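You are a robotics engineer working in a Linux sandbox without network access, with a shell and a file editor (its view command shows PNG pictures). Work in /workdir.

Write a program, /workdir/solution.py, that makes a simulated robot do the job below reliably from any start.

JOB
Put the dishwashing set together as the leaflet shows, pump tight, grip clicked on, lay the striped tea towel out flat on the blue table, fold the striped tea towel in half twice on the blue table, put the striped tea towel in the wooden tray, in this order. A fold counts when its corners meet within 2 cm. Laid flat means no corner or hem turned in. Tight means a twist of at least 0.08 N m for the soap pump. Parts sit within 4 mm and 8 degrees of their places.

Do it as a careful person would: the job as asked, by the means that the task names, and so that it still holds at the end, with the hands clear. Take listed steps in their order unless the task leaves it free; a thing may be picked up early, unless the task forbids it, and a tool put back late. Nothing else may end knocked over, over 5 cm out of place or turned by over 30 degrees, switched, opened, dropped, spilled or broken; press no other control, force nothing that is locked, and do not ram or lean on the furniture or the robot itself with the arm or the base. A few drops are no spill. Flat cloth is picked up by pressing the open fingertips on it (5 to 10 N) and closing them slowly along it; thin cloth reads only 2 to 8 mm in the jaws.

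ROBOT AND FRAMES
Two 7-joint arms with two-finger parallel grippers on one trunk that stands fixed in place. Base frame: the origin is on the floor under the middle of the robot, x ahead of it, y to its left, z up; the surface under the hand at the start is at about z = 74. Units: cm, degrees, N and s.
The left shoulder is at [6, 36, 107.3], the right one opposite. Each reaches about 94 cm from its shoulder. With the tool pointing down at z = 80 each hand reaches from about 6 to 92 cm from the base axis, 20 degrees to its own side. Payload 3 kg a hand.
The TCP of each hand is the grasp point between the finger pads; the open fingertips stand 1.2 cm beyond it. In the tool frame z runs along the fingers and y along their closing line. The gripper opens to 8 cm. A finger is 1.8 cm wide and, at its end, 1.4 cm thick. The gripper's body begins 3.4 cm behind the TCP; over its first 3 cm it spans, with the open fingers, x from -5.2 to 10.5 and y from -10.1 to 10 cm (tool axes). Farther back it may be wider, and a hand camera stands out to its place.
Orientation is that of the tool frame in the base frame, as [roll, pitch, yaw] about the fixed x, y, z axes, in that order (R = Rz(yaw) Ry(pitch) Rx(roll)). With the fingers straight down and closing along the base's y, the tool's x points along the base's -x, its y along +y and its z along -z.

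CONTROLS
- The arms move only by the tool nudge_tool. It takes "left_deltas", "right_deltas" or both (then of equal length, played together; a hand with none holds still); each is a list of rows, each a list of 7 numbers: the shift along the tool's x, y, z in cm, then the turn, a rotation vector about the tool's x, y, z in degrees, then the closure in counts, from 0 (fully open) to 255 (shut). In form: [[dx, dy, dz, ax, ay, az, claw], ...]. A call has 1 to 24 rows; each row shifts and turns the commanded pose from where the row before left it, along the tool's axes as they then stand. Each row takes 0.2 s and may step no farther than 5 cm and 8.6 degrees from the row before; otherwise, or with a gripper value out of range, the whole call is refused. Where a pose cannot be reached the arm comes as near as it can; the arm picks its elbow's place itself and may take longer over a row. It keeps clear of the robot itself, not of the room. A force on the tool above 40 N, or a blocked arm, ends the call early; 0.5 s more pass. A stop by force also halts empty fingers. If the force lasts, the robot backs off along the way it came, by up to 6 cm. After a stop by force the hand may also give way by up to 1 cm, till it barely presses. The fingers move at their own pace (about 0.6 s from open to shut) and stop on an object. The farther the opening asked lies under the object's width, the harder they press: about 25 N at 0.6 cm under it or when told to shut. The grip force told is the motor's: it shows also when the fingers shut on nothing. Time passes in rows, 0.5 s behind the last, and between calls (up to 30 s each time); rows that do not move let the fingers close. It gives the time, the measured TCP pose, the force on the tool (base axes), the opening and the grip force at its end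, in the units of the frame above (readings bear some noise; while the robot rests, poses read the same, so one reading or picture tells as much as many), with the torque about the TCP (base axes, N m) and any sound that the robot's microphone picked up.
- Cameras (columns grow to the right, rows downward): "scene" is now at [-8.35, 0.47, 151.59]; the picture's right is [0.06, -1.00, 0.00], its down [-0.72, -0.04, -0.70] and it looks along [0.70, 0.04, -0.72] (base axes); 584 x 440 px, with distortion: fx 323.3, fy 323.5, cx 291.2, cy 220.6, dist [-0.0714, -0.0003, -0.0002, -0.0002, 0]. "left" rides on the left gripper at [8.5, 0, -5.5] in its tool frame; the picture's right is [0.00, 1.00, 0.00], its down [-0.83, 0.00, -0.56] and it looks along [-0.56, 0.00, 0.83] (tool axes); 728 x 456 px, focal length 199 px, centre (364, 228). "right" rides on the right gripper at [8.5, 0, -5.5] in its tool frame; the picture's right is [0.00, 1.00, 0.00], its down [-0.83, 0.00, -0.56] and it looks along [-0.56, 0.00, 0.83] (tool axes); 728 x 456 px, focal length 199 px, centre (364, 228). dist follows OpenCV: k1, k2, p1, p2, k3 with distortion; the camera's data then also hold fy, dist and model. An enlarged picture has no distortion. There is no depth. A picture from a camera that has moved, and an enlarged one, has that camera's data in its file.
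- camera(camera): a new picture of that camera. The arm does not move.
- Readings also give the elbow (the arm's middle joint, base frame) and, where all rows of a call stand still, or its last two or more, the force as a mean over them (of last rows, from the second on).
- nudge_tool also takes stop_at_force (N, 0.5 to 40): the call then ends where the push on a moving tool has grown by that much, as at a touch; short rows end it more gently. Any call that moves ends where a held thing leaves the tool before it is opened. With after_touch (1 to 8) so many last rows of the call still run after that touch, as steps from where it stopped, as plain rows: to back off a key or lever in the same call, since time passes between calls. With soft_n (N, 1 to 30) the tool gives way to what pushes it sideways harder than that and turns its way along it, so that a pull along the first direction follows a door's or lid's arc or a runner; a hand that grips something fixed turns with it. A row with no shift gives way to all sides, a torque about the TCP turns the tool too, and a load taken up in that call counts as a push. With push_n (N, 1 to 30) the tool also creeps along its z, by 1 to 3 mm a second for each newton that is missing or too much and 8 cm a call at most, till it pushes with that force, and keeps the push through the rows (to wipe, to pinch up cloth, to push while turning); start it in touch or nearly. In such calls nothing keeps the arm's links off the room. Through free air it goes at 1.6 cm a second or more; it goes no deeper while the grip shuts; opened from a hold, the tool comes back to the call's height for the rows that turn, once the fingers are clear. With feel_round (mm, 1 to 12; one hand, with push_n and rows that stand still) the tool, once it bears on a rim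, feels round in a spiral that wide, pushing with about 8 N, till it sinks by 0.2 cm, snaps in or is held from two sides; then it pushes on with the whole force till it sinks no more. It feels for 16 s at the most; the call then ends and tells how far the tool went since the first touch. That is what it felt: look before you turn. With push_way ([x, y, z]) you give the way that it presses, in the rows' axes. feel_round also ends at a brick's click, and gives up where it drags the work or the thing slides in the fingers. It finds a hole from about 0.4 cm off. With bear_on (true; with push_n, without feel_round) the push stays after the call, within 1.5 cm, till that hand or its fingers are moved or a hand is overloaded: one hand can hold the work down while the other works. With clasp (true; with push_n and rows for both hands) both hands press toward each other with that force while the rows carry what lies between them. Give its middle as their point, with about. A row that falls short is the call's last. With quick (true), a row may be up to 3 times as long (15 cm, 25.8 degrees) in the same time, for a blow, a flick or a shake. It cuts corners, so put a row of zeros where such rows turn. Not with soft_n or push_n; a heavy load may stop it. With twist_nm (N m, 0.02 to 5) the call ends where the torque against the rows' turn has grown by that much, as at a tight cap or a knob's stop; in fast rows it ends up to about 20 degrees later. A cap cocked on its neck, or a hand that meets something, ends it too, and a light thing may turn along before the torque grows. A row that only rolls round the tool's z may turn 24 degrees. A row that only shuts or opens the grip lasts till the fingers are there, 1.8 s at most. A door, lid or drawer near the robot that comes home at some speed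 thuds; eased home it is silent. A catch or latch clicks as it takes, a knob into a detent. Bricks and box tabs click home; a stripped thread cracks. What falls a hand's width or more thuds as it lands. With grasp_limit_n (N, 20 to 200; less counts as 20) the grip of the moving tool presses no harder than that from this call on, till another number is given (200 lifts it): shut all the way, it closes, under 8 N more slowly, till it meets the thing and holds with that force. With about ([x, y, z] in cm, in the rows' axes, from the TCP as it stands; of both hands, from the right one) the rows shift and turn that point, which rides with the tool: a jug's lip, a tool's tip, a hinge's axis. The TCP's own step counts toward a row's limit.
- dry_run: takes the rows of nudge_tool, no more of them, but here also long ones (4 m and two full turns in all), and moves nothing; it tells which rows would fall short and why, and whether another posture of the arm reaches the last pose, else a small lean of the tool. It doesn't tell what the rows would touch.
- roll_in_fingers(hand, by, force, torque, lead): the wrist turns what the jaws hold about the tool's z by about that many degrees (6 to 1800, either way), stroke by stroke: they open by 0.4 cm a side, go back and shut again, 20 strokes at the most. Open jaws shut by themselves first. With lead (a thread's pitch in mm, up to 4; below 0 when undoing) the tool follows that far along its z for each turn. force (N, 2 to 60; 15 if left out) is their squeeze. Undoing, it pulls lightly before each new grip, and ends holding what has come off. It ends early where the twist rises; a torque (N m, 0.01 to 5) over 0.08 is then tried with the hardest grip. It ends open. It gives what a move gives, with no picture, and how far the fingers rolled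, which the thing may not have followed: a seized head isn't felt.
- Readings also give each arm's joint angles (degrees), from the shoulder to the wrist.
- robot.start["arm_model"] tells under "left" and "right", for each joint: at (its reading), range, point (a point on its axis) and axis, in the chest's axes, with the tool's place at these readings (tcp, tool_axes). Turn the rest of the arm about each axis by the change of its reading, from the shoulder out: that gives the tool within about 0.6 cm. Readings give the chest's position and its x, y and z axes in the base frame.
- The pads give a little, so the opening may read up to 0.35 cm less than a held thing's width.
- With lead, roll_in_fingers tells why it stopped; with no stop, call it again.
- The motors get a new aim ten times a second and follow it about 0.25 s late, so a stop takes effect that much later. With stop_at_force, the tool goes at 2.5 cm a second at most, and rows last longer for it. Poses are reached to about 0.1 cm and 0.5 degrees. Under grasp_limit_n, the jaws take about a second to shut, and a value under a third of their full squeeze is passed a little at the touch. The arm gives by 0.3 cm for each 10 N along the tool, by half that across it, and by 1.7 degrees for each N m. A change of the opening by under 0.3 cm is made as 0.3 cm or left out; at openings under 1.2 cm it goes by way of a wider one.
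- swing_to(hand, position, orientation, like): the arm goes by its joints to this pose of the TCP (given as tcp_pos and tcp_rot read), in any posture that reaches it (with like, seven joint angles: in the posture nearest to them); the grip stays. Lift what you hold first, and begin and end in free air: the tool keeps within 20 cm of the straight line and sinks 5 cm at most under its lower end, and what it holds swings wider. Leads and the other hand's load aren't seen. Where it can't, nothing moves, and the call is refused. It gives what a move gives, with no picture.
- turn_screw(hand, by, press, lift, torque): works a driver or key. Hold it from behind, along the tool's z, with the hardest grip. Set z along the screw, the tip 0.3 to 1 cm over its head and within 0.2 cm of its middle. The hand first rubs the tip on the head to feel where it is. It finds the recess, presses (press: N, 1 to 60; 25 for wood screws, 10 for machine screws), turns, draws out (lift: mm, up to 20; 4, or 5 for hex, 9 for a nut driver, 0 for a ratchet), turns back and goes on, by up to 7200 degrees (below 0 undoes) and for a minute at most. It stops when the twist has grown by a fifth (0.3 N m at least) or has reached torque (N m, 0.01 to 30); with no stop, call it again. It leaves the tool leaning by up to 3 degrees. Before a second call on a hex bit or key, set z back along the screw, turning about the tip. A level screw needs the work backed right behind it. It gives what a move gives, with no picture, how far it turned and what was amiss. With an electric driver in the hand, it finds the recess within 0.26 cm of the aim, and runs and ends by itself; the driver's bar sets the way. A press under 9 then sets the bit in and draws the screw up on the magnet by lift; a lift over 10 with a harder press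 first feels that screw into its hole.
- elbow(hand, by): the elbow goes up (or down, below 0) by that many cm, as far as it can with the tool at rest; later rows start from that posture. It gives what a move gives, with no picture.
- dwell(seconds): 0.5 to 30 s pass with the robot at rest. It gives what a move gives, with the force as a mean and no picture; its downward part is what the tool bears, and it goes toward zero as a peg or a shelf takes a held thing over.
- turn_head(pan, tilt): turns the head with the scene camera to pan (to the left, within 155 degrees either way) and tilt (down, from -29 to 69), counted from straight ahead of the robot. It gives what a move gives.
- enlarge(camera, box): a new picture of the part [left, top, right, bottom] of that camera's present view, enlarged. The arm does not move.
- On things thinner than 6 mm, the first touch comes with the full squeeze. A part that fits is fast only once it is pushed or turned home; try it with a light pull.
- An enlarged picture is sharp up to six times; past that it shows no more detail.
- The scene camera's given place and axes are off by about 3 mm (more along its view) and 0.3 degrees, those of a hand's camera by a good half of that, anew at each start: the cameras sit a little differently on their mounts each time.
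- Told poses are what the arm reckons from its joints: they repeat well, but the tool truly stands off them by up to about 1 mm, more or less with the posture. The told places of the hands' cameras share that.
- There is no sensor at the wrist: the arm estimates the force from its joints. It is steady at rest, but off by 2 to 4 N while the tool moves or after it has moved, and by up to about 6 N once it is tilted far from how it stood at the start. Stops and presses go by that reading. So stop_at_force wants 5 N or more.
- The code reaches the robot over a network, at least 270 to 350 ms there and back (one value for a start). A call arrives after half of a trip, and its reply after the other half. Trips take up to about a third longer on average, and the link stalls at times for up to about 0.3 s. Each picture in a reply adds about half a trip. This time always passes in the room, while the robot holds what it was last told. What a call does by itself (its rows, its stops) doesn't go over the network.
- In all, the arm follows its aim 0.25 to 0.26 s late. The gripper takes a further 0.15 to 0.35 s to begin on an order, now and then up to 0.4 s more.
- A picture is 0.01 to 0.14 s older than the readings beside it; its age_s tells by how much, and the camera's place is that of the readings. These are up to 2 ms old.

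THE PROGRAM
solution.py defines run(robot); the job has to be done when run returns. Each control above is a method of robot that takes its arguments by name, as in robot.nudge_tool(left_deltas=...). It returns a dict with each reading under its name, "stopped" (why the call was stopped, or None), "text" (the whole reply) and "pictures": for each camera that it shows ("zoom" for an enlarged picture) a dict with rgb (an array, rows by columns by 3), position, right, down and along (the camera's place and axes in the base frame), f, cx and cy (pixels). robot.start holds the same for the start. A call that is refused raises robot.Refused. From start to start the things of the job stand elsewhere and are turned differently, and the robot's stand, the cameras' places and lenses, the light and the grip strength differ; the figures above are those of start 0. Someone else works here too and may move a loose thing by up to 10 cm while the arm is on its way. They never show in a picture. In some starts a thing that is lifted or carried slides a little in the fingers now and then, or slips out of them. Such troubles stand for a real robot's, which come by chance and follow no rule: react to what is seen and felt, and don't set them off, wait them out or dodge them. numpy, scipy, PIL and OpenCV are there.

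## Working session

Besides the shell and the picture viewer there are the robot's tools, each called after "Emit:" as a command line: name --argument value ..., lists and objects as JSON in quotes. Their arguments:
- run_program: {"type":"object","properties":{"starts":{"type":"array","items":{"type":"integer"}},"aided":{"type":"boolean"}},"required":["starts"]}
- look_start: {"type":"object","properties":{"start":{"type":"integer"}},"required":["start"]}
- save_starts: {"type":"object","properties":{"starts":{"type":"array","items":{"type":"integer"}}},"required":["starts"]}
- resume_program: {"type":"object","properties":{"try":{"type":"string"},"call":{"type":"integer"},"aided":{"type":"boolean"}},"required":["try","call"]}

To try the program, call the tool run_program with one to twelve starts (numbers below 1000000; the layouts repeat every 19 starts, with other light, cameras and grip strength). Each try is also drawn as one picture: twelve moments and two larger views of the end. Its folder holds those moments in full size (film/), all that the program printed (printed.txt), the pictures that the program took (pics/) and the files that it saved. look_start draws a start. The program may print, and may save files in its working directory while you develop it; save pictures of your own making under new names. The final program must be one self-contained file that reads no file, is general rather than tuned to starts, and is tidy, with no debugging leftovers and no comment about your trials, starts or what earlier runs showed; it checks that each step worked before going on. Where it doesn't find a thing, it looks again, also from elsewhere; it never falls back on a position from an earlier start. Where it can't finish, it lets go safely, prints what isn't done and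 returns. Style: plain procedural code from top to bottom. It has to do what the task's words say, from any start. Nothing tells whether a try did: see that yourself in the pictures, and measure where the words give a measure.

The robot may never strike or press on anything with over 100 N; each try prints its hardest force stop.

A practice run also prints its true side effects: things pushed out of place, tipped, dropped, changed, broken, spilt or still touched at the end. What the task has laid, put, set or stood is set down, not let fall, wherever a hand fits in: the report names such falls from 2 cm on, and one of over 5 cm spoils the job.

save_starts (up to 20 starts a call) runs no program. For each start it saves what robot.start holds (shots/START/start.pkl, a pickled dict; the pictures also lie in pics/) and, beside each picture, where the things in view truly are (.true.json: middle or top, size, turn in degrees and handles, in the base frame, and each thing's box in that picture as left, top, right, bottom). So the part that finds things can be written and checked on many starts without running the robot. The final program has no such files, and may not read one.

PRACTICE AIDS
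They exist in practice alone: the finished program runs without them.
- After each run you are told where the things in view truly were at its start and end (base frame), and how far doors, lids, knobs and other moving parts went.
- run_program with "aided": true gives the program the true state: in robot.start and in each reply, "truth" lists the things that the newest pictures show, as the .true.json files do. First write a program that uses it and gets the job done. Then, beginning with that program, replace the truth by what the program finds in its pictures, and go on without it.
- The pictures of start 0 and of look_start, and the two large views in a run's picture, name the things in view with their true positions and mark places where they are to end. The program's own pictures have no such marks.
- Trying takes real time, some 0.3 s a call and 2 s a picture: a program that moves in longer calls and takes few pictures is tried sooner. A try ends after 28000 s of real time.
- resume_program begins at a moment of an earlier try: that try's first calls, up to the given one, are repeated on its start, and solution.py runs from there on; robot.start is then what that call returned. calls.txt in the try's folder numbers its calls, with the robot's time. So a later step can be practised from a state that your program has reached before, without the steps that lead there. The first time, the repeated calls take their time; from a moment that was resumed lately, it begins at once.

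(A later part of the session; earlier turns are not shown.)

```bash
cd /workdir && cat src/a_geom.py src/b_models.py src/d_motion.py
```

```text
from collections import namedtuple

import cv2
import numpy as np
from scipy import ndimage
from scipy.spatial import cKDTree
from scipy.spatial.transform import Rotation

TABLE = 74.0
RANDOM = np.random.default_rng(0)


# ---------------------------------------------------------------- frames (4 x 4, cm and degrees)

def shift(x=0.0, y=0.0, z=0.0):
    frame = np.eye(4)
    frame[:3, 3] = x, y, z
    return frame


def turn(x=0.0, y=0.0, z=0.0):
    """The frame turned by a rotation vector."""
    frame = np.eye(4)
    frame[:3, :3] = Rotation.from_rotvec([x, y, z], degrees=True).as_matrix()
    return frame


def inverse(frame):
    return np.linalg.inv(frame)


def apply(frame, points):
    return np.asarray(points, float) @ frame[:3, :3].T + frame[:3, 3]


def unit(vectors):
    return vectors / (np.linalg.norm(vectors, axis=-1, keepdims=True) + 1e-9)


def wrap(angle, period=360.0):
    return (angle + period / 2) % period - period / 2


def heading(vector):
    return np.degrees(np.arctan2(vector[1], vector[0]))


def rotation_vector(frame):
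    return Rotation.from_matrix(frame[:3, :3]).as_rotvec(degrees=True)


def pointing_down(position, yaw=0.0, tilt=0.0, side=0.0):
    """A tool pose. At yaw 0 the camera is on the robot's side; a tilt above 0 raises the camera."""
    return shift(*position) @ turn(z=yaw) @ turn(y=180) @ turn(y=tilt) @ turn(x=side)


# ---------------------------------------------------------------- shapes

RING_ANGLES = np.radians(np.concatenate([90 * k + np.linspace(0, 90, 9) for k in range(4)]))
RING_CORNERS = np.repeat([[1, 1], [-1, 1], [-1, -1], [1, -1]], 9, axis=0)


def ring(z, half_x, half_y, radius):
    """The points round a level rectangle with rounded corners."""
    flat = RING_CORNERS * [half_x - radius, half_y - radius] + radius * np.c_[np.cos(RING_ANGLES), np.sin(RING_ANGLES)]
    return np.c_[flat, np.full(len(flat), z)]


def solid(sections, place=np.eye(4)):
    """A body through cross-sections of rising z, each (z, radius) or (z, half x, half y, corner radius)."""
    sections = np.array([(z, *size) if len(size) == 3 else (z, *size * 3) for z, *size in sections], float)
    capped = [(sections[0, 0], 0, 0, 0), *sections, (sections[-1, 0], 0, 0, 0)]
    rings = np.array([ring(*section) for section in capped])
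    angles = RING_ANGLES + wrap(np.roll(RING_ANGLES, -1) - RING_ANGLES, 2 * np.pi) / 2
    outward = np.c_[np.cos(angles), np.sin(angles), 0 * angles]
    middles = (rings + np.roll(rings, -1, 1)) / 2
    rise = np.diff(middles, axis=0)
    normals = unit(outward * rise[..., 2:] - [0, 0, 1] * (rise * outward).sum(-1, keepdims=True))
    return dict(sections=sections, inward=inverse(place), rings=apply(place, rings),
                normals=normals @ place[:3, :3].T, middles=apply(place, (middles[1:] + middles[:-1]) / 2))


def box(x, y, z, radius=0.02):
    half = (x[1] - x[0]) / 2, (y[1] - y[0]) / 2, radius
    return solid([(z[0], *half), (z[1], *half)], shift(np.mean(x), np.mean(y)))


def distance(solids, points):
    """About how far the points lie outside the solids (below 0: inside)."""
    nearest = np.full(points.shape[:-1], np.inf)
    for body in solids:
        x, y, z = np.moveaxis(apply(body["inward"], points), -1, 0)
        heights = body["sections"][:, 0]
        half_x, half_y, radius = (np.interp(z, heights, body["sections"][:, k]) for k in (1, 2, 3))
        dx, dy = np.abs(x) - half_x + radius, np.abs(y) - half_y + radius
        flat = np.hypot(np.maximum(dx, 0), np.maximum(dy, 0)) + np.minimum(np.maximum(dx, dy), 0) - radius
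        dz = np.maximum(heights[0] - z, z - heights[-1])
        outside = np.hypot(np.maximum(flat, 0), np.maximum(dz, 0))
        nearest = np.minimum(nearest, outside + np.minimum(np.maximum(flat, dz), 0))
    return nearest


def along_segments(starts, ends, spacing):
    """Evenly spaced points on line segments, and the segments' directions there."""
    lengths = np.linalg.norm(ends - starts, axis=1)
    total = np.cumsum(lengths)
    marks = np.arange(spacing / 2, total[-1], spacing)
    index = np.searchsorted(total, marks)
    ways = unit(ends - starts)[index]
    return ends[index] - ways * (total[index] - marks)[:, None], ways


def surface(solids, spacing):
    """Points all over the solids."""
    points = []
    for body in solids:
        for lower, upper in zip(body["rings"], body["rings"][1:]):
            for share in np.linspace(0, 1, int(np.linalg.norm(upper - lower, axis=1).max() / spacing) + 2):
                loop = lower + share * (upper - lower)
                points += [loop[::9], along_segments(loop, np.roll(loop, -1, 0), spacing)[0]]
    points = np.concatenate(points)
    return points[np.unique(np.round(points / spacing * 1.5), axis=0, return_index=True)[1]]


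def model(solids, lines=(), spacing=0.5):
    """A thing's shape, from its foot up. Lines are rims that show on its faces."""
    return dict(solids=solids, lines=list(lines), points=surface(solids, spacing))


BOTTLE_WELL, CUP_WELL, SQUARE_WELL, WELL_FLOOR = -7.7, -1.3, 6.4, 1.0
PAD = model([solid([(0, 3.0, 1.05, 0.1), (0.2, 3.2, 1.25, 0.3), (4.8, 3.2, 1.25, 0.3), (5, 3.0, 1.05, 0.1)])])
MODELS = {
    "organizer": model([solid([(0, 11, 4.2, 1.2), (3, 11, 4.2, 1.2)])],
                       [ring(3, 2.6, 2.6, 2.6) + [BOTTLE_WELL, 0, 0], ring(3, 2.8, 2.8, 2.8) + [CUP_WELL, 0, 0],
                        ring(3, 3.65, 3.35, 0.02) + [SQUARE_WELL, 0, 0]]),
    "insert": model([box((-3.5, 3.5), (-3.2, 3.2), (0, 0.4)), box((-3.0, 3.0), (-0.15, 0.15), (0.4, 4.6))]),
    "pink pad": PAD,
    "blue pad": PAD,
    "bottle": model([solid([(0, 2.2), (0.2, 2.4), (7.0, 2.4), (7.6, 2.25), (8.2, 1.85)]),
                     solid([(8.2, 1.3), (10.2, 1.3)])], [ring(10.2, 1.15, 1.15, 1.15)]),
    "pump": model([solid([(-7, 0.14), (-6.75, 0.23), (0, 0.23)]), solid([(0, 1.8), (2.1, 1.8)]),
                   solid([(2.1, 0.75), (2.7, 0.75)]), solid([(2.7, 0.4), (4.0, 0.4)]), solid([(4.0, 1.1), (5, 1.1)]),
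                   box((-0.38, 0.38), (1.0, 3.6), (4.3, 4.9), 0.1)]),
    "cup": model([solid([(0, 2.35), (0.25, 2.6), (2.9, 2.6)])], [ring(2.9, 2.35, 2.35, 2.35)]),
    "cake": model([solid([(0, 1.9), (0.2, 2.1), (1.2, 2.1)])]),
    "brush head": model([solid([(0, 1.95), (0.2, 2.1), (2.4, 1.75)]), solid([(2.4, 2.0), (3.6, 2.0)]),
                         solid([(3.6, 0.45), (4.35, 0.45), (4.6, 0.25)])]),
    "brush grip": model([solid([(0, 1.2), (1.3, 1.2), (2.15, 1.8), (3.1, 1.8), (3.3, 1.65), (3.55, 1.2), (3.7, 0.5)])]),
    "stand": model([box((-3.4, 3.4), (-3.6, 3.6), (0, 0.8), 0.4), box((-3.4, 3.4), (-2.1, 2.1), (7.6, 8.5), 0.4),
                    box((-3.1, -2.2), (-1.8, 1.8), (0.8, 7.6)), box((2.2, 3.1), (-1.8, 1.8), (0.8, 7.6))],
                   [ring(8.5, 0.8, 0.8, 0.8)]),
    "tray": model([solid([(0, 14.5, 11, 1.2), (2.2, 14.5, 11, 1.2)])], spacing=1.0),
    "leaflet": model([solid([(0, 0.15, 21, 0.02), (29.7, 0.15, 21, 0.02)], turn(y=27))], spacing=1.0),
    "table": model([box((-30, 30), (-60, 60), (-2.0, 0))], spacing=2.0),
}


def hand_model(width):
    """What the hand's own camera sees of the hand, in the tool frame."""
    fingers = [box((-half, half), sorted([side * width / 2 - side * 0.1, side * (width / 2 + thickness)]), (back, front))
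               for side in (-1, 1) for back, front, half, thickness in ((-0.7, 1.25, 1.0, 1.6), (-3.4, -0.7, 1.2, 2.6))]
    return model(fingers + [box((-1.9, 1.9), (-10, 10), (-5, -3.3))], spacing=2.0)


# The mean and the spread of each thing's shades, counted from the table's.
COLOURS = {
    "table": ((-0.05, 0.0, 0.0), (0.3, 0.025, 0.03)),
    "organizer": ((-0.15, 0.015, -0.15), (0.4, 0.03, 0.05)),
    "insert": ((-0.15, 0.115, -0.12), (0.7, 0.03, 0.035)),
    "pink pad": ((-0.3, 0.52, -0.21), (0.4, 0.11, 0.06)),
    "blue pad": ((-0.5, -0.3, 0.38), (0.4, 0.12, 0.11)),
    "bottle": ((-0.95, 0.43, -0.45), (0.4, 0.16, 0.25)),
    "pump": ((-1.2, 0.09, -0.09), (0.35, 0.06, 0.07)),
    "cup": ((-0.1, 0.135, -0.17), (0.35, 0.035, 0.04)),
    "cake": ((0.05, 0.07, -0.41), (0.35, 0.04, 0.07)),
    "brush head": ((-0.35, 0.3, -0.54), (0.35, 0.08, 0.1)),
    "brush grip": ((-0.75, 0.33, -0.38), (0.3, 0.08, 0.1)),
    "stand": ((-0.4, 0.33, -0.55), (0.45, 0.07, 0.09)),
    "yellow": ((-0.35, 0.37, -1.25), (0.35, 0.06, 0.2)),
    "tray": ((-0.7, 0.37, -0.44), (0.3, 0.07, 0.09)),
}

# The ways in which each thing stands or lies: a rotation, and the headings that look different.
UPRIGHT = np.eye(4)
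ROUND, HALF_TURN, FULL_TURN = [0], range(0, 180, 15), range(0, 360, 15)
RESTS = {
    "organizer": [(UPRIGHT, range(0, 360, 6))],
    "insert": [(UPRIGHT, HALF_TURN)],
    "pink pad": [(UPRIGHT, HALF_TURN)],
    "blue pad": [(UPRIGHT, HALF_TURN)],
    "bottle": [(UPRIGHT, ROUND)],
    "pump": [(turn(y=102.3) @ turn(z=roll), FULL_TURN) for roll in (-13.5, 193.5)],
    "cup": [(UPRIGHT, ROUND)],
    "cake": [(UPRIGHT, ROUND)],
    "brush head": [(UPRIGHT, ROUND)],
    "brush grip": [(UPRIGHT, ROUND)],
    "stand": [(UPRIGHT, HALF_TURN)],
    "tray": [(UPRIGHT, range(0, 180, 6))],
}
FALLEN_OVER = {"insert": turn(x=54), "pink pad": turn(x=90), "blue pad": turn(x=90), "bottle": turn(y=90),
               "cup": turn(y=90), "brush head": turn(y=91.7), "brush grip": turn(y=82)}


# ---------------------------------------------------------------- moving the arms

SHOULDERS = {"left": np.array([6.0, 36.0]), "right": np.array([6.0, -36.0])}
SHOULDER_HEIGHT = 107.3
EASY_YAW = {"left": -45.0, "right": 45.0}
state = {"robot": None, "reading": None, "claw": {"left": 0, "right": 0}, "heard": "", "hold": None}


class Setback(Exception):
    """A step did not work as it should."""


def command(name, **arguments):
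    reply = getattr(state["robot"], name)(**arguments)
    if "left_tcp_pos" in reply:
        state["reading"] = reply
        state["heard"] += "".join(line for line in reply["text"].splitlines() if line.startswith("heard"))
    return reply


def tool(hand):
    frame = shift(*state["reading"][hand + "_tcp_pos"])
    frame[:3, :3] = Rotation.from_euler("xyz", state["reading"][hand + "_tcp_rot"], degrees=True).as_matrix()
    return frame


def opening(hand):
    return state["reading"][hand + "_grip_width"]


def raised(frame, height):
    return shift(z=height) @ frame


def wrist_turn(hand, frame):
    """How far the pose's yaw lies from the middle of the wrist's range."""
    return wrap(heading(frame[:3, 1]) - 90 - heading(frame[:2, 3] - SHOULDERS[hand]) - EASY_YAW[hand])


def arm_stretch(hand, frame):
    """How far the wrist is from the shoulder at this pose. The arm manages about 21 to 71 cm."""
    x, y, z = apply(inverse(frame), [*SHOULDERS[hand], SHOULDER_HEIGHT])
    return np.hypot(np.hypot(x, y) - 8.8, z + 20.7)


def pose_numbers(hand, frame):
    """The position, yaw, tilt and side tilt of a pose, with the yaw counted within the wrist's range."""
    yaw, tilt, side = Rotation.from_matrix((frame @ turn(y=180))[:3, :3]).as_euler("ZYX", degrees=True)
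    middle = heading(frame[:2, 3] - SHOULDERS[hand]) + EASY_YAW[hand]
    return np.r_[frame[:3, 3], middle + wrap(yaw - middle), tilt, -side]


def between(hand, start, goal, step=4.5, count=None):
    """Evenly spaced poses after start, up to goal."""
    first, last = pose_numbers(hand, start), pose_numbers(hand, goal)
    change = last - first
    count = count or int(max(np.linalg.norm(change[:3]) / step, np.abs(change[3:]).sum() / 8)) + 1
    return [pointing_down(numbers[:3], *numbers[3:]) for numbers in np.linspace(first, last, count + 1)[1:]]


def through(hand, goals, step=4.5):
    """Poses from the present one through all the goals."""
    stops = [tool(hand), *goals]
    return [pose for start, goal in zip(stops, stops[1:]) for pose in between(hand, start, goal, step)]


def rows_for(hand, poses):
    steps = [inverse(start) @ goal for start, goal in zip([tool(hand), *poses], poses)]
    return [[*map(float, step[:3, 3]), *map(float, rotation_vector(step)), state["claw"][hand]] for step in steps]


def play(paths, **options):
    """Sends each hand along its poses. Gives why it stopped early, or None."""
    for first in range(0, len(next(iter(paths.values()))), 24):
        rows = {hand + "_deltas": rows_for(hand, poses[first:first + 24]) for hand, poses in paths.items()}
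        stopped = command("nudge_tool", **rows, **options)["stopped"]
        if stopped:
            return stopped
    return None


def move(hand, *goals, step=4.5, **options):
    return play({hand: through(hand, goals, step)}, **options)


def claw_for(width):
    return int(round(np.clip(255 * (1 - width / 8), 0, 255)))


def set_fingers(hand, width, **options):
    state["claw"][hand] = claw_for(width)
    command("nudge_tool", **{hand + "_deltas": [[0, 0, 0, 0, 0, 0, state["claw"][hand]]]}, **options)
    return opening(hand)


def within_reach(hand, goals):
    """Whether the arm can follow the way through the goals."""
    poses = through(hand, goals)
    poses = poses[::-(len(poses) // 24 + 1)][::-1]
    reply = state["robot"].dry_run(**{hand + "_deltas": rows_for(hand, poses)})
    return hand + " hand would fall short" not in reply
```

```bash
cd /workdir && cat src/e_plan.py src/f_atowel.py src/f_look.py src/g_take.py
```

```text
# ---------------------------------------------------------------- keeping clear of things

# Boxes in the tool frame, each (lowest corner, highest corner).
HAND_BOXES = [((-1.7, -10.2, -5.0), (1.7, 10.2, -3.4)), ((-2.4, -10.2, -8.0), (2.4, 10.2, -5.0)),
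              ((-3.2, -10.2, -11.5), (3.2, 10.2, -8.0)), ((-5.2, -1.7, -8.9), (0.0, 1.7, -4.3)),
              ((7.2, -1.5, -8.7), (11.0, 1.5, -4.5)), ((0.0, -1.5, -11.5), (9.0, 1.5, -6.4)),
              ((-4.6, -4.6, -16.0), (4.6, 4.6, -11.5)), ((-6.0, -6.0, -27.0), (6.0, 6.0, -16.0))]
FINGER_STEPS = [(-0.3, 1.2, 1.5), (-1.8, -0.3, 2.0), (-3.4, -1.8, 2.6)]
CORNERS = np.array([[x, y, z] for x in (0, 1) for y in (0, 1) for z in (0, 1)])
world = {"things": {}, "table": None, "towel": np.zeros((0, 3)), "seated": []}


def finger_boxes(narrowest, widest):
    """The room that the fingers take up between two openings."""
    return [((-0.9, min(inner, outer), back), (0.9, max(inner, outer), front))
            for back, front, thickness in FINGER_STEPS
            for inner, outer in np.outer([-1, 1], [narrowest / 2, widest / 2 + thickness])]


def obstacles(*but):
    things = [apply(frame, MODELS[name]["points"]) for name, frame in world["things"].items() if name not in but]
    return np.concatenate([world["towel"], *things])


def clearance(pose, boxes, points):
    """The least gap between the boxes at this tool pose and the points, up to 3 cm."""
    low, high = np.moveaxis(np.array(boxes, float), 1, 0)
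    local = apply(inverse(pose), points)
    local = local[((local > low.min(0) - 3) & (local < high.max(0) + 3)).all(1)]
    beyond = np.maximum(low[:, None] - local, local - high[:, None])
    return (np.linalg.norm(np.maximum(beyond, 0), axis=-1) + np.minimum(beyond.max(-1), 0)).min(initial=3.0)


def height_over_table(pose, boxes):
    low, high = np.moveaxis(np.array(boxes, float), 1, 0)
    return apply(pose, low[:, None] + CORNERS * (high - low)[:, None])[..., 2].min() - TABLE


def room_at(pose, fingers, points, own=np.zeros((0, 3))):
    """The least gap round the hand at a pose and on its way in. Only the fingers may touch the own points."""
    gaps = [height_over_table(pose, HAND_BOXES), height_over_table(pose, fingers) + 0.8,
            clearance(pose, HAND_BOXES, own) + 0.8]
    for back in (0, 2.5, 5, 7.5):
        if min(gaps) > 0:
            gaps.append(clearance(pose @ shift(z=-back), HAND_BOXES + fingers, points))
    return min(gaps)


def way_over(hand, start, goal, boxes, points):
    """Stops from start to goal that lead up, across and down, no higher than is needed to pass the points."""
    best = None
    for height in min(start[2, 3], goal[2, 3]) + np.arange(0, 24, 2.0):
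        up, down = (raised(pose, max(height - pose[2, 3], 0)) for pose in (start, goal))
        gap = min(min(clearance(pose, boxes, points), height_over_table(pose, boxes), arm_stretch(hand, pose) - 20.5)
                  for pose in between(hand, up, down, 2.0))
        if best is None or gap > best[0] + 0.2:
            best = gap, [up, down, goal]
        if gap > 1.5:
            break
    return best[1]


def travel(hand, goal, load=(), but=()):
    """Takes the hand, and the load's boxes, over everything to the goal."""
    boxes = HAND_BOXES + finger_boxes(opening(hand), max(opening(hand), 8 - state["claw"][hand] * 8 / 255)) + list(load)
    stopped = move(hand, *way_over(hand, tool(hand), goal, boxes, obstacles(*but)))
    if stopped:
        raise Setback(f"the {hand} hand was stopped on its way: {stopped}")
    if np.linalg.norm(tool(hand)[:3, 3] - goal[:3, 3]) > 1.5:
        raise Setback(f"the {hand} hand fell short")


def towel_heap(view):
    """Points over the crumpled towel, for the hands to keep clear of."""
    grid = floor_grid(*world["table"], 1.0)
    yellow = sample(likeness(view, "yellow"), project(view, grid + [0, 0, 2]), cv2.BORDER_CONSTANT) > 0.5
    labels, count = ndimage.label(ndimage.binary_dilation(yellow, iterations=2))
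    heap = labels == 1 + np.bincount(labels[yellow], minlength=count + 2)[1:].argmax()
    depth = ndimage.distance_transform_edt(heap)[heap]
    return np.concatenate([grid[heap] + np.outer(share * np.minimum(depth * 1.5, 7), [0, 0, 1]) for share in (0.5, 1)])


# ---------------------------------------------------------------- looking

PARTS = ["stand", "pink pad", "blue pad", "bottle", "cake", "brush head", "brush grip", "insert", "cup", "pump"]
PARKED = {"left": pointing_down([30, 62, 112]), "right": pointing_down([30, -58, 112])}
FOUND = 0.3
HAND_SHOWS_FROM_ROW = 386
lenses = {}


def learn_lenses():
    """Notes each camera's lens, and how it sits on its carrier."""
    for camera, picture in state["reading"]["pictures"].items():
        frame = shift(*picture["position"])
        frame[:3, :3] = np.transpose([picture["right"], picture["down"], picture["along"]])
        lenses[camera] = dict(mount=frame if camera == "scene" else inverse(tool(camera)) @ frame, error=np.zeros(3),
                              f=picture["f"], cx=picture["cx"], cy=picture["cy"], size=picture["rgb"].shape[1::-1])


def look(camera, centre=None, radius=None):
    """An enlarged view of a ball round the centre; without one, of all that the camera sees."""
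    lens = lenses[camera]
    carrier = np.eye(4) if camera == "scene" else tool(camera)
    size = np.array(lens["size"])
    room = size if camera == "scene" else size * [1, HAND_SHOWS_FROM_ROW / size[1]]
    middle, half = room / 2, size / 2 * room[1] / size[1]
    if centre is not None:
        x, y, depth = apply(inverse(carrier @ lens["mount"]), centre)
        depth = max(depth, 2.0)
        half = size / size[1] * np.clip(lens["f"] * radius * np.linalg.norm([x, y, depth]) / depth ** 2, size[1] / 12, half[1])
        middle = np.clip([lens["cx"] + lens["f"] * x / depth, lens["cy"] + lens["f"] * y / depth], half, room - half)
    picture = state["robot"].enlarge(camera=camera, box=[int(edge) for edge in np.r_[middle - half, middle + half]])
    blockers = [] if camera == "scene" else [(hand_model(opening(camera)), carrier)]
    view = as_view(picture["pictures"]["zoom"], blockers, lens.get("table_blueness"))
    lens.setdefault("table_blueness", view["table_blueness"])
    view.update(axes=carrier[:3, :3], position=view["position"] + carrier[:3, :3] @ lens["error"])
    return view


def middle_of(name, frame=None):
    points = MODELS[name]["points"]
    return apply(world["things"][name] if frame is None else frame, (points.min(0) + points.max(0)) / 2)


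def radius_of(name):
    return np.linalg.norm(np.ptp(MODELS[name]["points"], axis=0)) / 2


def bodies(*but):
    return [(MODELS[name], frame) for name, frame in world["things"].items() if name not in but]


def set_place(name, frame):
    """Notes a thing's place. What sits in the organizer goes with it."""
    for part in world["seated"] if name == "organizer" else []:
        world["things"][part] = frame @ inverse(world["things"][name]) @ world["things"][part]
    world["things"][name] = frame


def park(*hands):
    for hand in hands:
        here = tool(hand)
        move(hand, raised(here, max(100 - here[2, 3], 0)), PARKED[hand])


def overhead(hand, x, y, height=30.0):
    """A pose from which the hand's camera looks straight down on the place, or as nearly as the arm reaches."""
    offset = np.array([x + 7, y]) - SHOULDERS[hand]
    return pointing_down([*SHOULDERS[hand] + unit(offset) * min(np.linalg.norm(offset), 70), TABLE + height], tilt=17)


def look_down(hand, x, y, height=30.0, load=(), but=()):
    travel(hand, overhead(hand, x, y, height), load, but)
    return look(hand, [x, y, TABLE], 0.72 * (height + 8))


def find(views, name, area, rests=None):
    """Searches the area for the thing and notes where it is. Gives whether it was found."""
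    (front, back), (right, left) = world["table"]
    area = np.clip(area[0], front + 1, back), np.clip(area[1], right, left - 1)
    matches = [search(views, name, rests or RESTS[name], area, bodies(name))]
    if name == "pump" and "stand" in world["things"]:
        hanging = world["things"]["stand"] @ shift(z=8.5)
        matches += [judge(views, name, hanging @ turn(z=yaw), table_ways(FULL_TURN), bodies(name)) for yaw in FULL_TURN]
    score, frame = max(matches, key=lambda match: match[0])
    note("find", name, score, frame)
    found = score > FOUND and middle_of(name, frame)[0] > front
    if found:
        set_place(name, frame)
    return found


def around(point, reach):
    return (point[0] - reach, point[0] + reach), (point[1] - reach, point[1] + reach)


def look_for(name, load=(), but=()):
    """Finds a thing that is not where it was, and may have fallen over: first round there, then all over the table."""
    (front, _), (_, left) = world["table"]
    places = [(front + depth, left - width) for width in (15, 40, 65) for depth in (12, 30)]
    if name in world["things"]:
        x, y, _ = middle_of(name)
        places = [(x, y), (x + 5, y - 8), (x - 3, y + 8)] + sorted(places, key=lambda place: np.hypot(place[0] - x, place[1] - y))
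    rests = RESTS[name] + [(FALLEN_OVER[name], FULL_TURN)] if name in FALLEN_OVER else None
    for place in places:
        if find([look_down("left", *place, 26, load, but)], name, around(place, 20), rests):
            return
    raise Setback(f"the {name} was not found")


def calibrate():
    """Sees the organizer from several sides, which tells where it is and how far the left camera sits off its mount."""
    equations, seen, views = [np.c_[np.zeros((3, 2)), np.eye(3) / 20]], [np.zeros(3)], []
    for yaw, offset in ((-75, 2), (0, -6), (0, 3), (75, 2)):
        centre = middle_of("organizer")
        travel("left", pointing_down(centre + [0, 0, 16], yaw) @ shift(x=offset))
        views.append(look("left", centre, 12.5))
        sight = unit(centre - views[-1]["position"])
        ways = table_ways(range(0, 360, 6)) + [[*0.5 * sight, 0, 0, 0]]
        score, frame = max((judge(views[-1:], "organizer", world["things"]["organizer"], ways, bodies("organizer"),
                                  (spread, 0.6, 0.3, 0.1)) for spread in (1.0, 1.5, 2.0)), key=lambda match: match[0])
        if score < FOUND:
            return False
        weights = np.eye(3) - 0.6 * np.outer(sight, sight)
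        equations.append(weights @ np.c_[np.eye(3)[:, :2], -views[-1]["axes"]])
        seen.append(weights @ (apply(frame, [0, 0, 3]) - [0, 0, TABLE + 3]))
    solution, misfit = np.linalg.lstsq(np.concatenate(equations), np.concatenate(seen), rcond=None)[:2]
    note("calibrate", solution, misfit)
    if misfit[0] > 0.05:
        return False
    lenses["left"]["error"] += solution[2:]
    for view in views:
        view["position"] += view["axes"] @ solution[2:]
    frame[:3, 3] = *solution[:2], TABLE
    world["things"]["organizer"] = fit(views, MODELS["organizer"], frame, ways[:3], bodies("organizer"), (0.3, 0.1))[0]
    world["things"]["leaflet"] = fit(views, MODELS["leaflet"], world["things"]["leaflet"], ways[:3], bodies("leaflet"), (2, 1, 0.3))[0]
    return True


def survey():
    """Finds the table and everything on it."""
    learn_lenses()
    play({hand: between(hand, tool(hand), PARKED[hand], count=24) for hand in PARKED})
    scene = look("scene")
    world["table"] = (front, back), (right, left) = table_area(scene)
    world["things"]["leaflet"] = find_leaflet(scene, world["table"])
    find([scene], "tray", world["table"])
    views = [look_down("left", front + 19, left - width) for width in (22, 58)]
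    world["towel"] = towel_heap(views[1])
    area = (front, front + 44), (left - 88, left)
    found = find(views, "organizer", area)
    for attempt in range(4):
        if attempt or not found:
            look_for("organizer")
        if calibrate():
            break
    else:
        raise Setback("the organizer could not be measured")
    for view in views:
        view["position"] += view["axes"] @ lenses["left"]["error"]
    for name in [name for name in PARTS if not find(views, name, area)]:
        look_for(name)


# ---------------------------------------------------------------- taking and carrying parts (left hand)

ANY_YAW = range(0, 360, 10)
STAND_OFF = 7.0

# A way to hold a part: the heights of the grasp point in its frame, its width there, the tool's yaws and tilts in
# its frame, and how far it gives in the fingers.
Hold = namedtuple("Hold", "part heights width yaws tilts gives", defaults=[0.5])
SLIGHT, SLANTED, SIDEWAYS = (0, 15, -15, 30, -30), (-36, -42, -50, -58), (90, -90, 75, -75, 105, -105, 120, -120)
STANDING_HOLDS = {hold.part: hold for hold in [
    Hold("insert", (3.7, 4.6), 0.3, (0, 180), SLIGHT, 0.2),
    Hold("pink pad", (4.0, 4.6, 5.2), 6.4, (90, 270), SLIGHT, 4.0),
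    Hold("blue pad", (4.0, 4.6, 5.2), 6.4, (90, 270), SLIGHT, 4.0),
    Hold("bottle", (7.3,), 4.8, ANY_YAW, SLIGHT),
    Hold("pump", (1.95,), 3.6, ANY_YAW, (0,)),
    Hold("cup", (3.1,), 5.2, ANY_YAW, (0, 12, -12)),
    Hold("cake", (1.95,), 4.2, ANY_YAW, (0, 12, -12)),
    Hold("brush head", (3.3,), 4.0, ANY_YAW, (0, 15, -15)),
    Hold("brush grip", (2.9,), 3.6, ANY_YAW, (0, 15, -15))]}
LYING_HOLDS = {hold.part: hold for hold in [
    Hold("insert", (3.8,), 6.0, (90, 270), (-15, -27, 15, 27)),
    Hold("pink pad", (4.0,), 6.4, (90, 270), SLANTED, 4.0),
    Hold("blue pad", (4.0,), 6.4, (90, 270), SLANTED, 4.0),
    Hold("bottle", (6.3,), 4.8, ANY_YAW, SLANTED),
    Hold("pump", (1.1,), 3.6, ANY_YAW, (-55, -62, -70, -78, 78, 70)),
    Hold("cup", (3.1,), 5.2, ANY_YAW, SLANTED),
    Hold("brush head", (3.1,), 4.0, ANY_YAW, SLANTED),
    Hold("brush grip", (2.7,), 3.6, ANY_YAW, SLANTED)]}

# Further ways to hold the parts, good enough for moving them to where there is more room.
SPARE_HOLDS = [*(hold._replace(tilts=SLIGHT + (45, -45)) for hold in STANDING_HOLDS.values() if hold.part != "pump"),
               *(hold._replace(tilts=SIDEWAYS) for hold in LYING_HOLDS.values()),
               Hold("pump", (-3.0, -4.5, -6.0), 0.46, ANY_YAW, SIDEWAYS + (135, -135), 0.3),
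               *(Hold(pad, (4.3, 5.2), 2.5, (0, 180), SLIGHT, 2.0) for pad in ("pink pad", "blue pad"))]


def gape(hold, margin):
    return min(hold.width + 2 * margin, 8.0)


def own_points(names):
    return np.concatenate([np.zeros((0, 3))] + [apply(world["things"][name], MODELS[name]["points"]) for name in names])


def grasp_kinds(hold):
    """The tool's poses in the part's frame. Those of one kind differ only by a turn that leaves the part alike."""
    return [[pointing_down([0, 0, height], yaw, tilt) for yaw in hold.yaws] for tilt in hold.tilts for height in hold.heights]


def spares_spout(hold, grasp):
    points = MODELS["pump"]["points"]
    return hold.part != "pump" or clearance(grasp, finger_boxes(hold.width, gape(hold, 0.8)), points[points[:, 2] > 3]) > 0.25


def roomy(poses, hold, margin, touched):
    """The tool poses that leave room round the hand, best first, each (merit, pose). The fingers may meet the touched things."""
    fingers = finger_boxes(hold.width, gape(hold, margin))
    points, own, rated = obstacles(hold.part, *touched), own_points(touched), []
    for pose in poses:
        twist = abs(wrist_turn("left", pose))
        stretch = min(arm_stretch("left", pose), arm_stretch("left", pose @ shift(z=-STAND_OFF)))
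        if twist < 140 and stretch > 22.5 and pose[2, 2] < -0.15:
            room = room_at(pose, fingers, points, own)
            if room > 0.25:
                rated.append((min(room, 1.3) - twist / 400 - 2 * abs(pose[2, 1]) - pose[2, 2] / 2 - max(27 - stretch, 0) / 6, pose))
    return sorted(rated, key=lambda option: -option[0])


def ways_to_take(hold, grasps, frame):
    return roomy([frame @ grasp for grasp in grasps if spares_spout(hold, grasp)], hold, 0.8, [])


def first_in_reach(rated):
    """The best of the rated poses that the arm can get to, or None."""
    for _, pose in rated[:8]:
        above = pose @ shift(z=-STAND_OFF)
        if within_reach("left", [raised(above, max(tool("left")[2, 3] - above[2, 3], 0)), above, pose]):
            return pose
    return None


def plan_carry(hold, frame, seat, under):
    """The tool poses for taking the part at the frame and for putting it on the seat, or None."""
    options = []
    for rank, grasps in enumerate(grasp_kinds(hold)):
        takes = ways_to_take(hold, grasps, frame)
        puts = takes and roomy([seat @ grasp for grasp in grasps], hold, 0.4, under)
        if puts:
            options.append((takes[0][0] + puts[0][0] - 0.1 * rank, takes, puts))
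            if options[-1][0] > 2.8:
                break
    for merit, takes, puts in sorted(options, key=lambda option: -option[0]):
        take, put = first_in_reach(takes), first_in_reach(puts)
        if take is not None and put is not None:
            note("plan", hold.part, merit, take, put)
            return take, put
    return None


def still_there(name):
    """Looks at a thing from where the left hand is, and notes its place exactly if it is about where it was."""
    view = look("left", middle_of(name), radius_of(name) + 1.5)
    frame = world["things"][name]
    score, frame = judge([view], name, frame, resting_ways(name, frame), bodies(name), (1.0, 0.5, 0.2, 0.1))
    note("recheck", name, score, frame)
    if score > FOUND:
        set_place(name, frame)
    return score > FOUND


def approach(hold, take):
    """Brings the open hand before the part. Gives the pose for taking it, as seen from there."""
    grasp = inverse(world["things"][hold.part]) @ take
    state["hold"], state["claw"]["left"] = hold, claw_for(gape(hold, 0.8))
    for _ in range(3):
        travel("left", take @ shift(z=-STAND_OFF))
        if not still_there(hold.part):
            break
        planned, take = take, world["things"][hold.part] @ grasp
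        if np.linalg.norm(planned[:3, 3] - take[:3, 3]) < 0.6:
            return take
        if not roomy([take], hold, 0.8, []):
            break
    raise Setback(f"the {hold.part} is not where it was")


def holds_something(hand):
    return opening(hand) > 0.1 and state["reading"][hand + "_gripper_force"] > 4


def holds_part():
    return holds_something("left") and -state["hold"].gives < opening("left") - state["hold"].width < 0.3


def grip_part(hold, take):
    """Goes in from the stand-off and shuts the fingers. Notes the part's frame in the tool's."""
    move("left", take @ shift(z=-STAND_OFF + 1))
    move("left", take, step=0.5, stop_at_force=10)
    if np.linalg.norm(tool("left")[:3, 3] - take[:3, 3]) > 0.45:
        move("left", tool("left") @ shift(z=-STAND_OFF))
        raise Setback(f"the hand did not get to the {hold.part}")
    frame = world["things"][hold.part]
    held = inverse(tool("left")) @ frame
    state.update(taken_at=take, held=shift(y=-apply(held @ inverse(frame), take[:3, 3])[1]) @ held)
    if hold.gives > 1:
        set_fingers("left", max(hold.width - hold.gives, 0), grasp_limit_n=20)
        command("dwell", seconds=2)
    else:
        set_fingers("left", 0, grasp_limit_n=40)
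    note("grip", hold.part)
    if not holds_part():
        let_go(0.8)
        raise Setback(f"the fingers did not get hold of the {hold.part}")


def allow_for_slide():
    """Looks whether the held part has slid down in the fingers."""
    name, frame = state["hold"].part, tool("left") @ state["held"]
    view = look("left", middle_of(name, frame), radius_of(name) + 2)
    matches = [judge([view], name, raised(frame, -slide), [[0, 0, 0.2, 0, 0, 0]], [], (0.5, 0.2)) for slide in np.arange(0, 2.1, 0.4)]
    score, seen = max(matches, key=lambda match: match[0])
    note("held", name, matches[0][0], score, seen[2, 3] - frame[2, 3])
    if score > max(matches[0][0] + 0.1, FOUND):
        state["held"] = inverse(tool("left")) @ seen


def let_go(margin=0.4):
    start = tool("left")
    world["things"][state["hold"].part] = start @ state["held"]
    set_fingers("left", gape(state["hold"], margin))
    move("left", start @ shift(z=-2), step=1.0)
    move("left", start @ shift(z=-STAND_OFF))


def load():
    """The box round the held part, with some room below for a slide."""
    points = apply(state["held"], MODELS[state["hold"].part]["points"])
    points = np.concatenate([points, points - 0.6 * tool("left")[2, :3]])
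    return [(points.min(0), points.max(0))]


def carry(goal):
    """Lifts the held part and takes it over everything to the tool pose."""
    name = state["hold"].part
    if move("left", raised(tool("left"), 1.5), step=0.75) or not holds_part():
        raise Setback(f"the {name} slipped in the fingers")
    travel("left", goal, load(), [name])
    if not holds_part():
        raise Setback(f"the {name} slipped in the fingers")


def put_down(pose, height):
    """Lowers the held part from that height over the tool pose till it bears on something, and lets go."""
    if np.linalg.norm(tool("left")[:2, 3] - pose[:2, 3]) > 1.5:
        travel("left", raised(pose, height), [(low - height / 2, high + height / 2) for low, high in load()], [state["hold"].part])
    move("left", raised(pose, 0.1), step=0.4, stop_at_force=5)
    let_go(0.8)


def free_hand():
    """After a setback: puts back what the fingers still hold or have caught, and notes about where the part is."""
    if state["claw"]["left"] <= claw_for(gape(state["hold"], 0.3)):
        return
    command("dwell", seconds=1.5)
    name, place = state["hold"].part, state["taken_at"] @ state["held"]
    if holds_something("left"):
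        put_down(state["taken_at"], 2 if holds_part() else 2 * radius_of(name))
    else:
        place[:2, 3] = tool("left")[:2, 3]
        set_fingers("left", gape(state["hold"], 0.8))
    world["things"][name] = place


def free_spots(name):
    """Places on the table within easy reach of the left hand, the roomiest first."""
    (front, _), (_, left) = world["table"]
    grid = floor_grid((front + 9, front + 34), (left - 85, left - 9), 3.0).reshape(-1, 3)
    room = cKDTree(obstacles(name)[:, :2]).query(grid[:, :2])[0]
    reach = np.linalg.norm(grid[:, :2] - SHOULDERS["left"], axis=1)
    order = np.argsort(np.maximum(np.abs(reach - 50) - 8, 0) / 3 - np.minimum(room, 14))
    return grid[order][room[order] > radius_of(name) + 1][:12]


def move_aside(name, suits):
    """Takes a part as it lies and lays it down where there is room, turned so that its new frame suits. Gives whether it could."""
    frame = world["things"][name]
    for hold in [hold for hold in SPARE_HOLDS if hold.part == name]:
        take = first_in_reach(ways_to_take(hold, sum(grasp_kinds(hold), []), frame))
        for spot in [] if take is None else free_spots(name):
            for yaw in sorted(range(-180, 180, 30), key=abs):
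                change = shift(*spot[:2]) @ turn(z=yaw) @ shift(*-middle_of(name)[:2])
                if suits(change @ frame) and first_in_reach(roomy([change @ take], hold, 0.8, [])) is not None:
                    note("aside", name, hold.width, fmt(pose_numbers("left", take), 0), fmt(spot, 0), yaw)
                    take = approach(hold, take)
                    grip_part(hold, take)
                    carry(raised(change @ take, 2.5))
                    put_down(change @ take, 2.5)
                    return True
    return False
```

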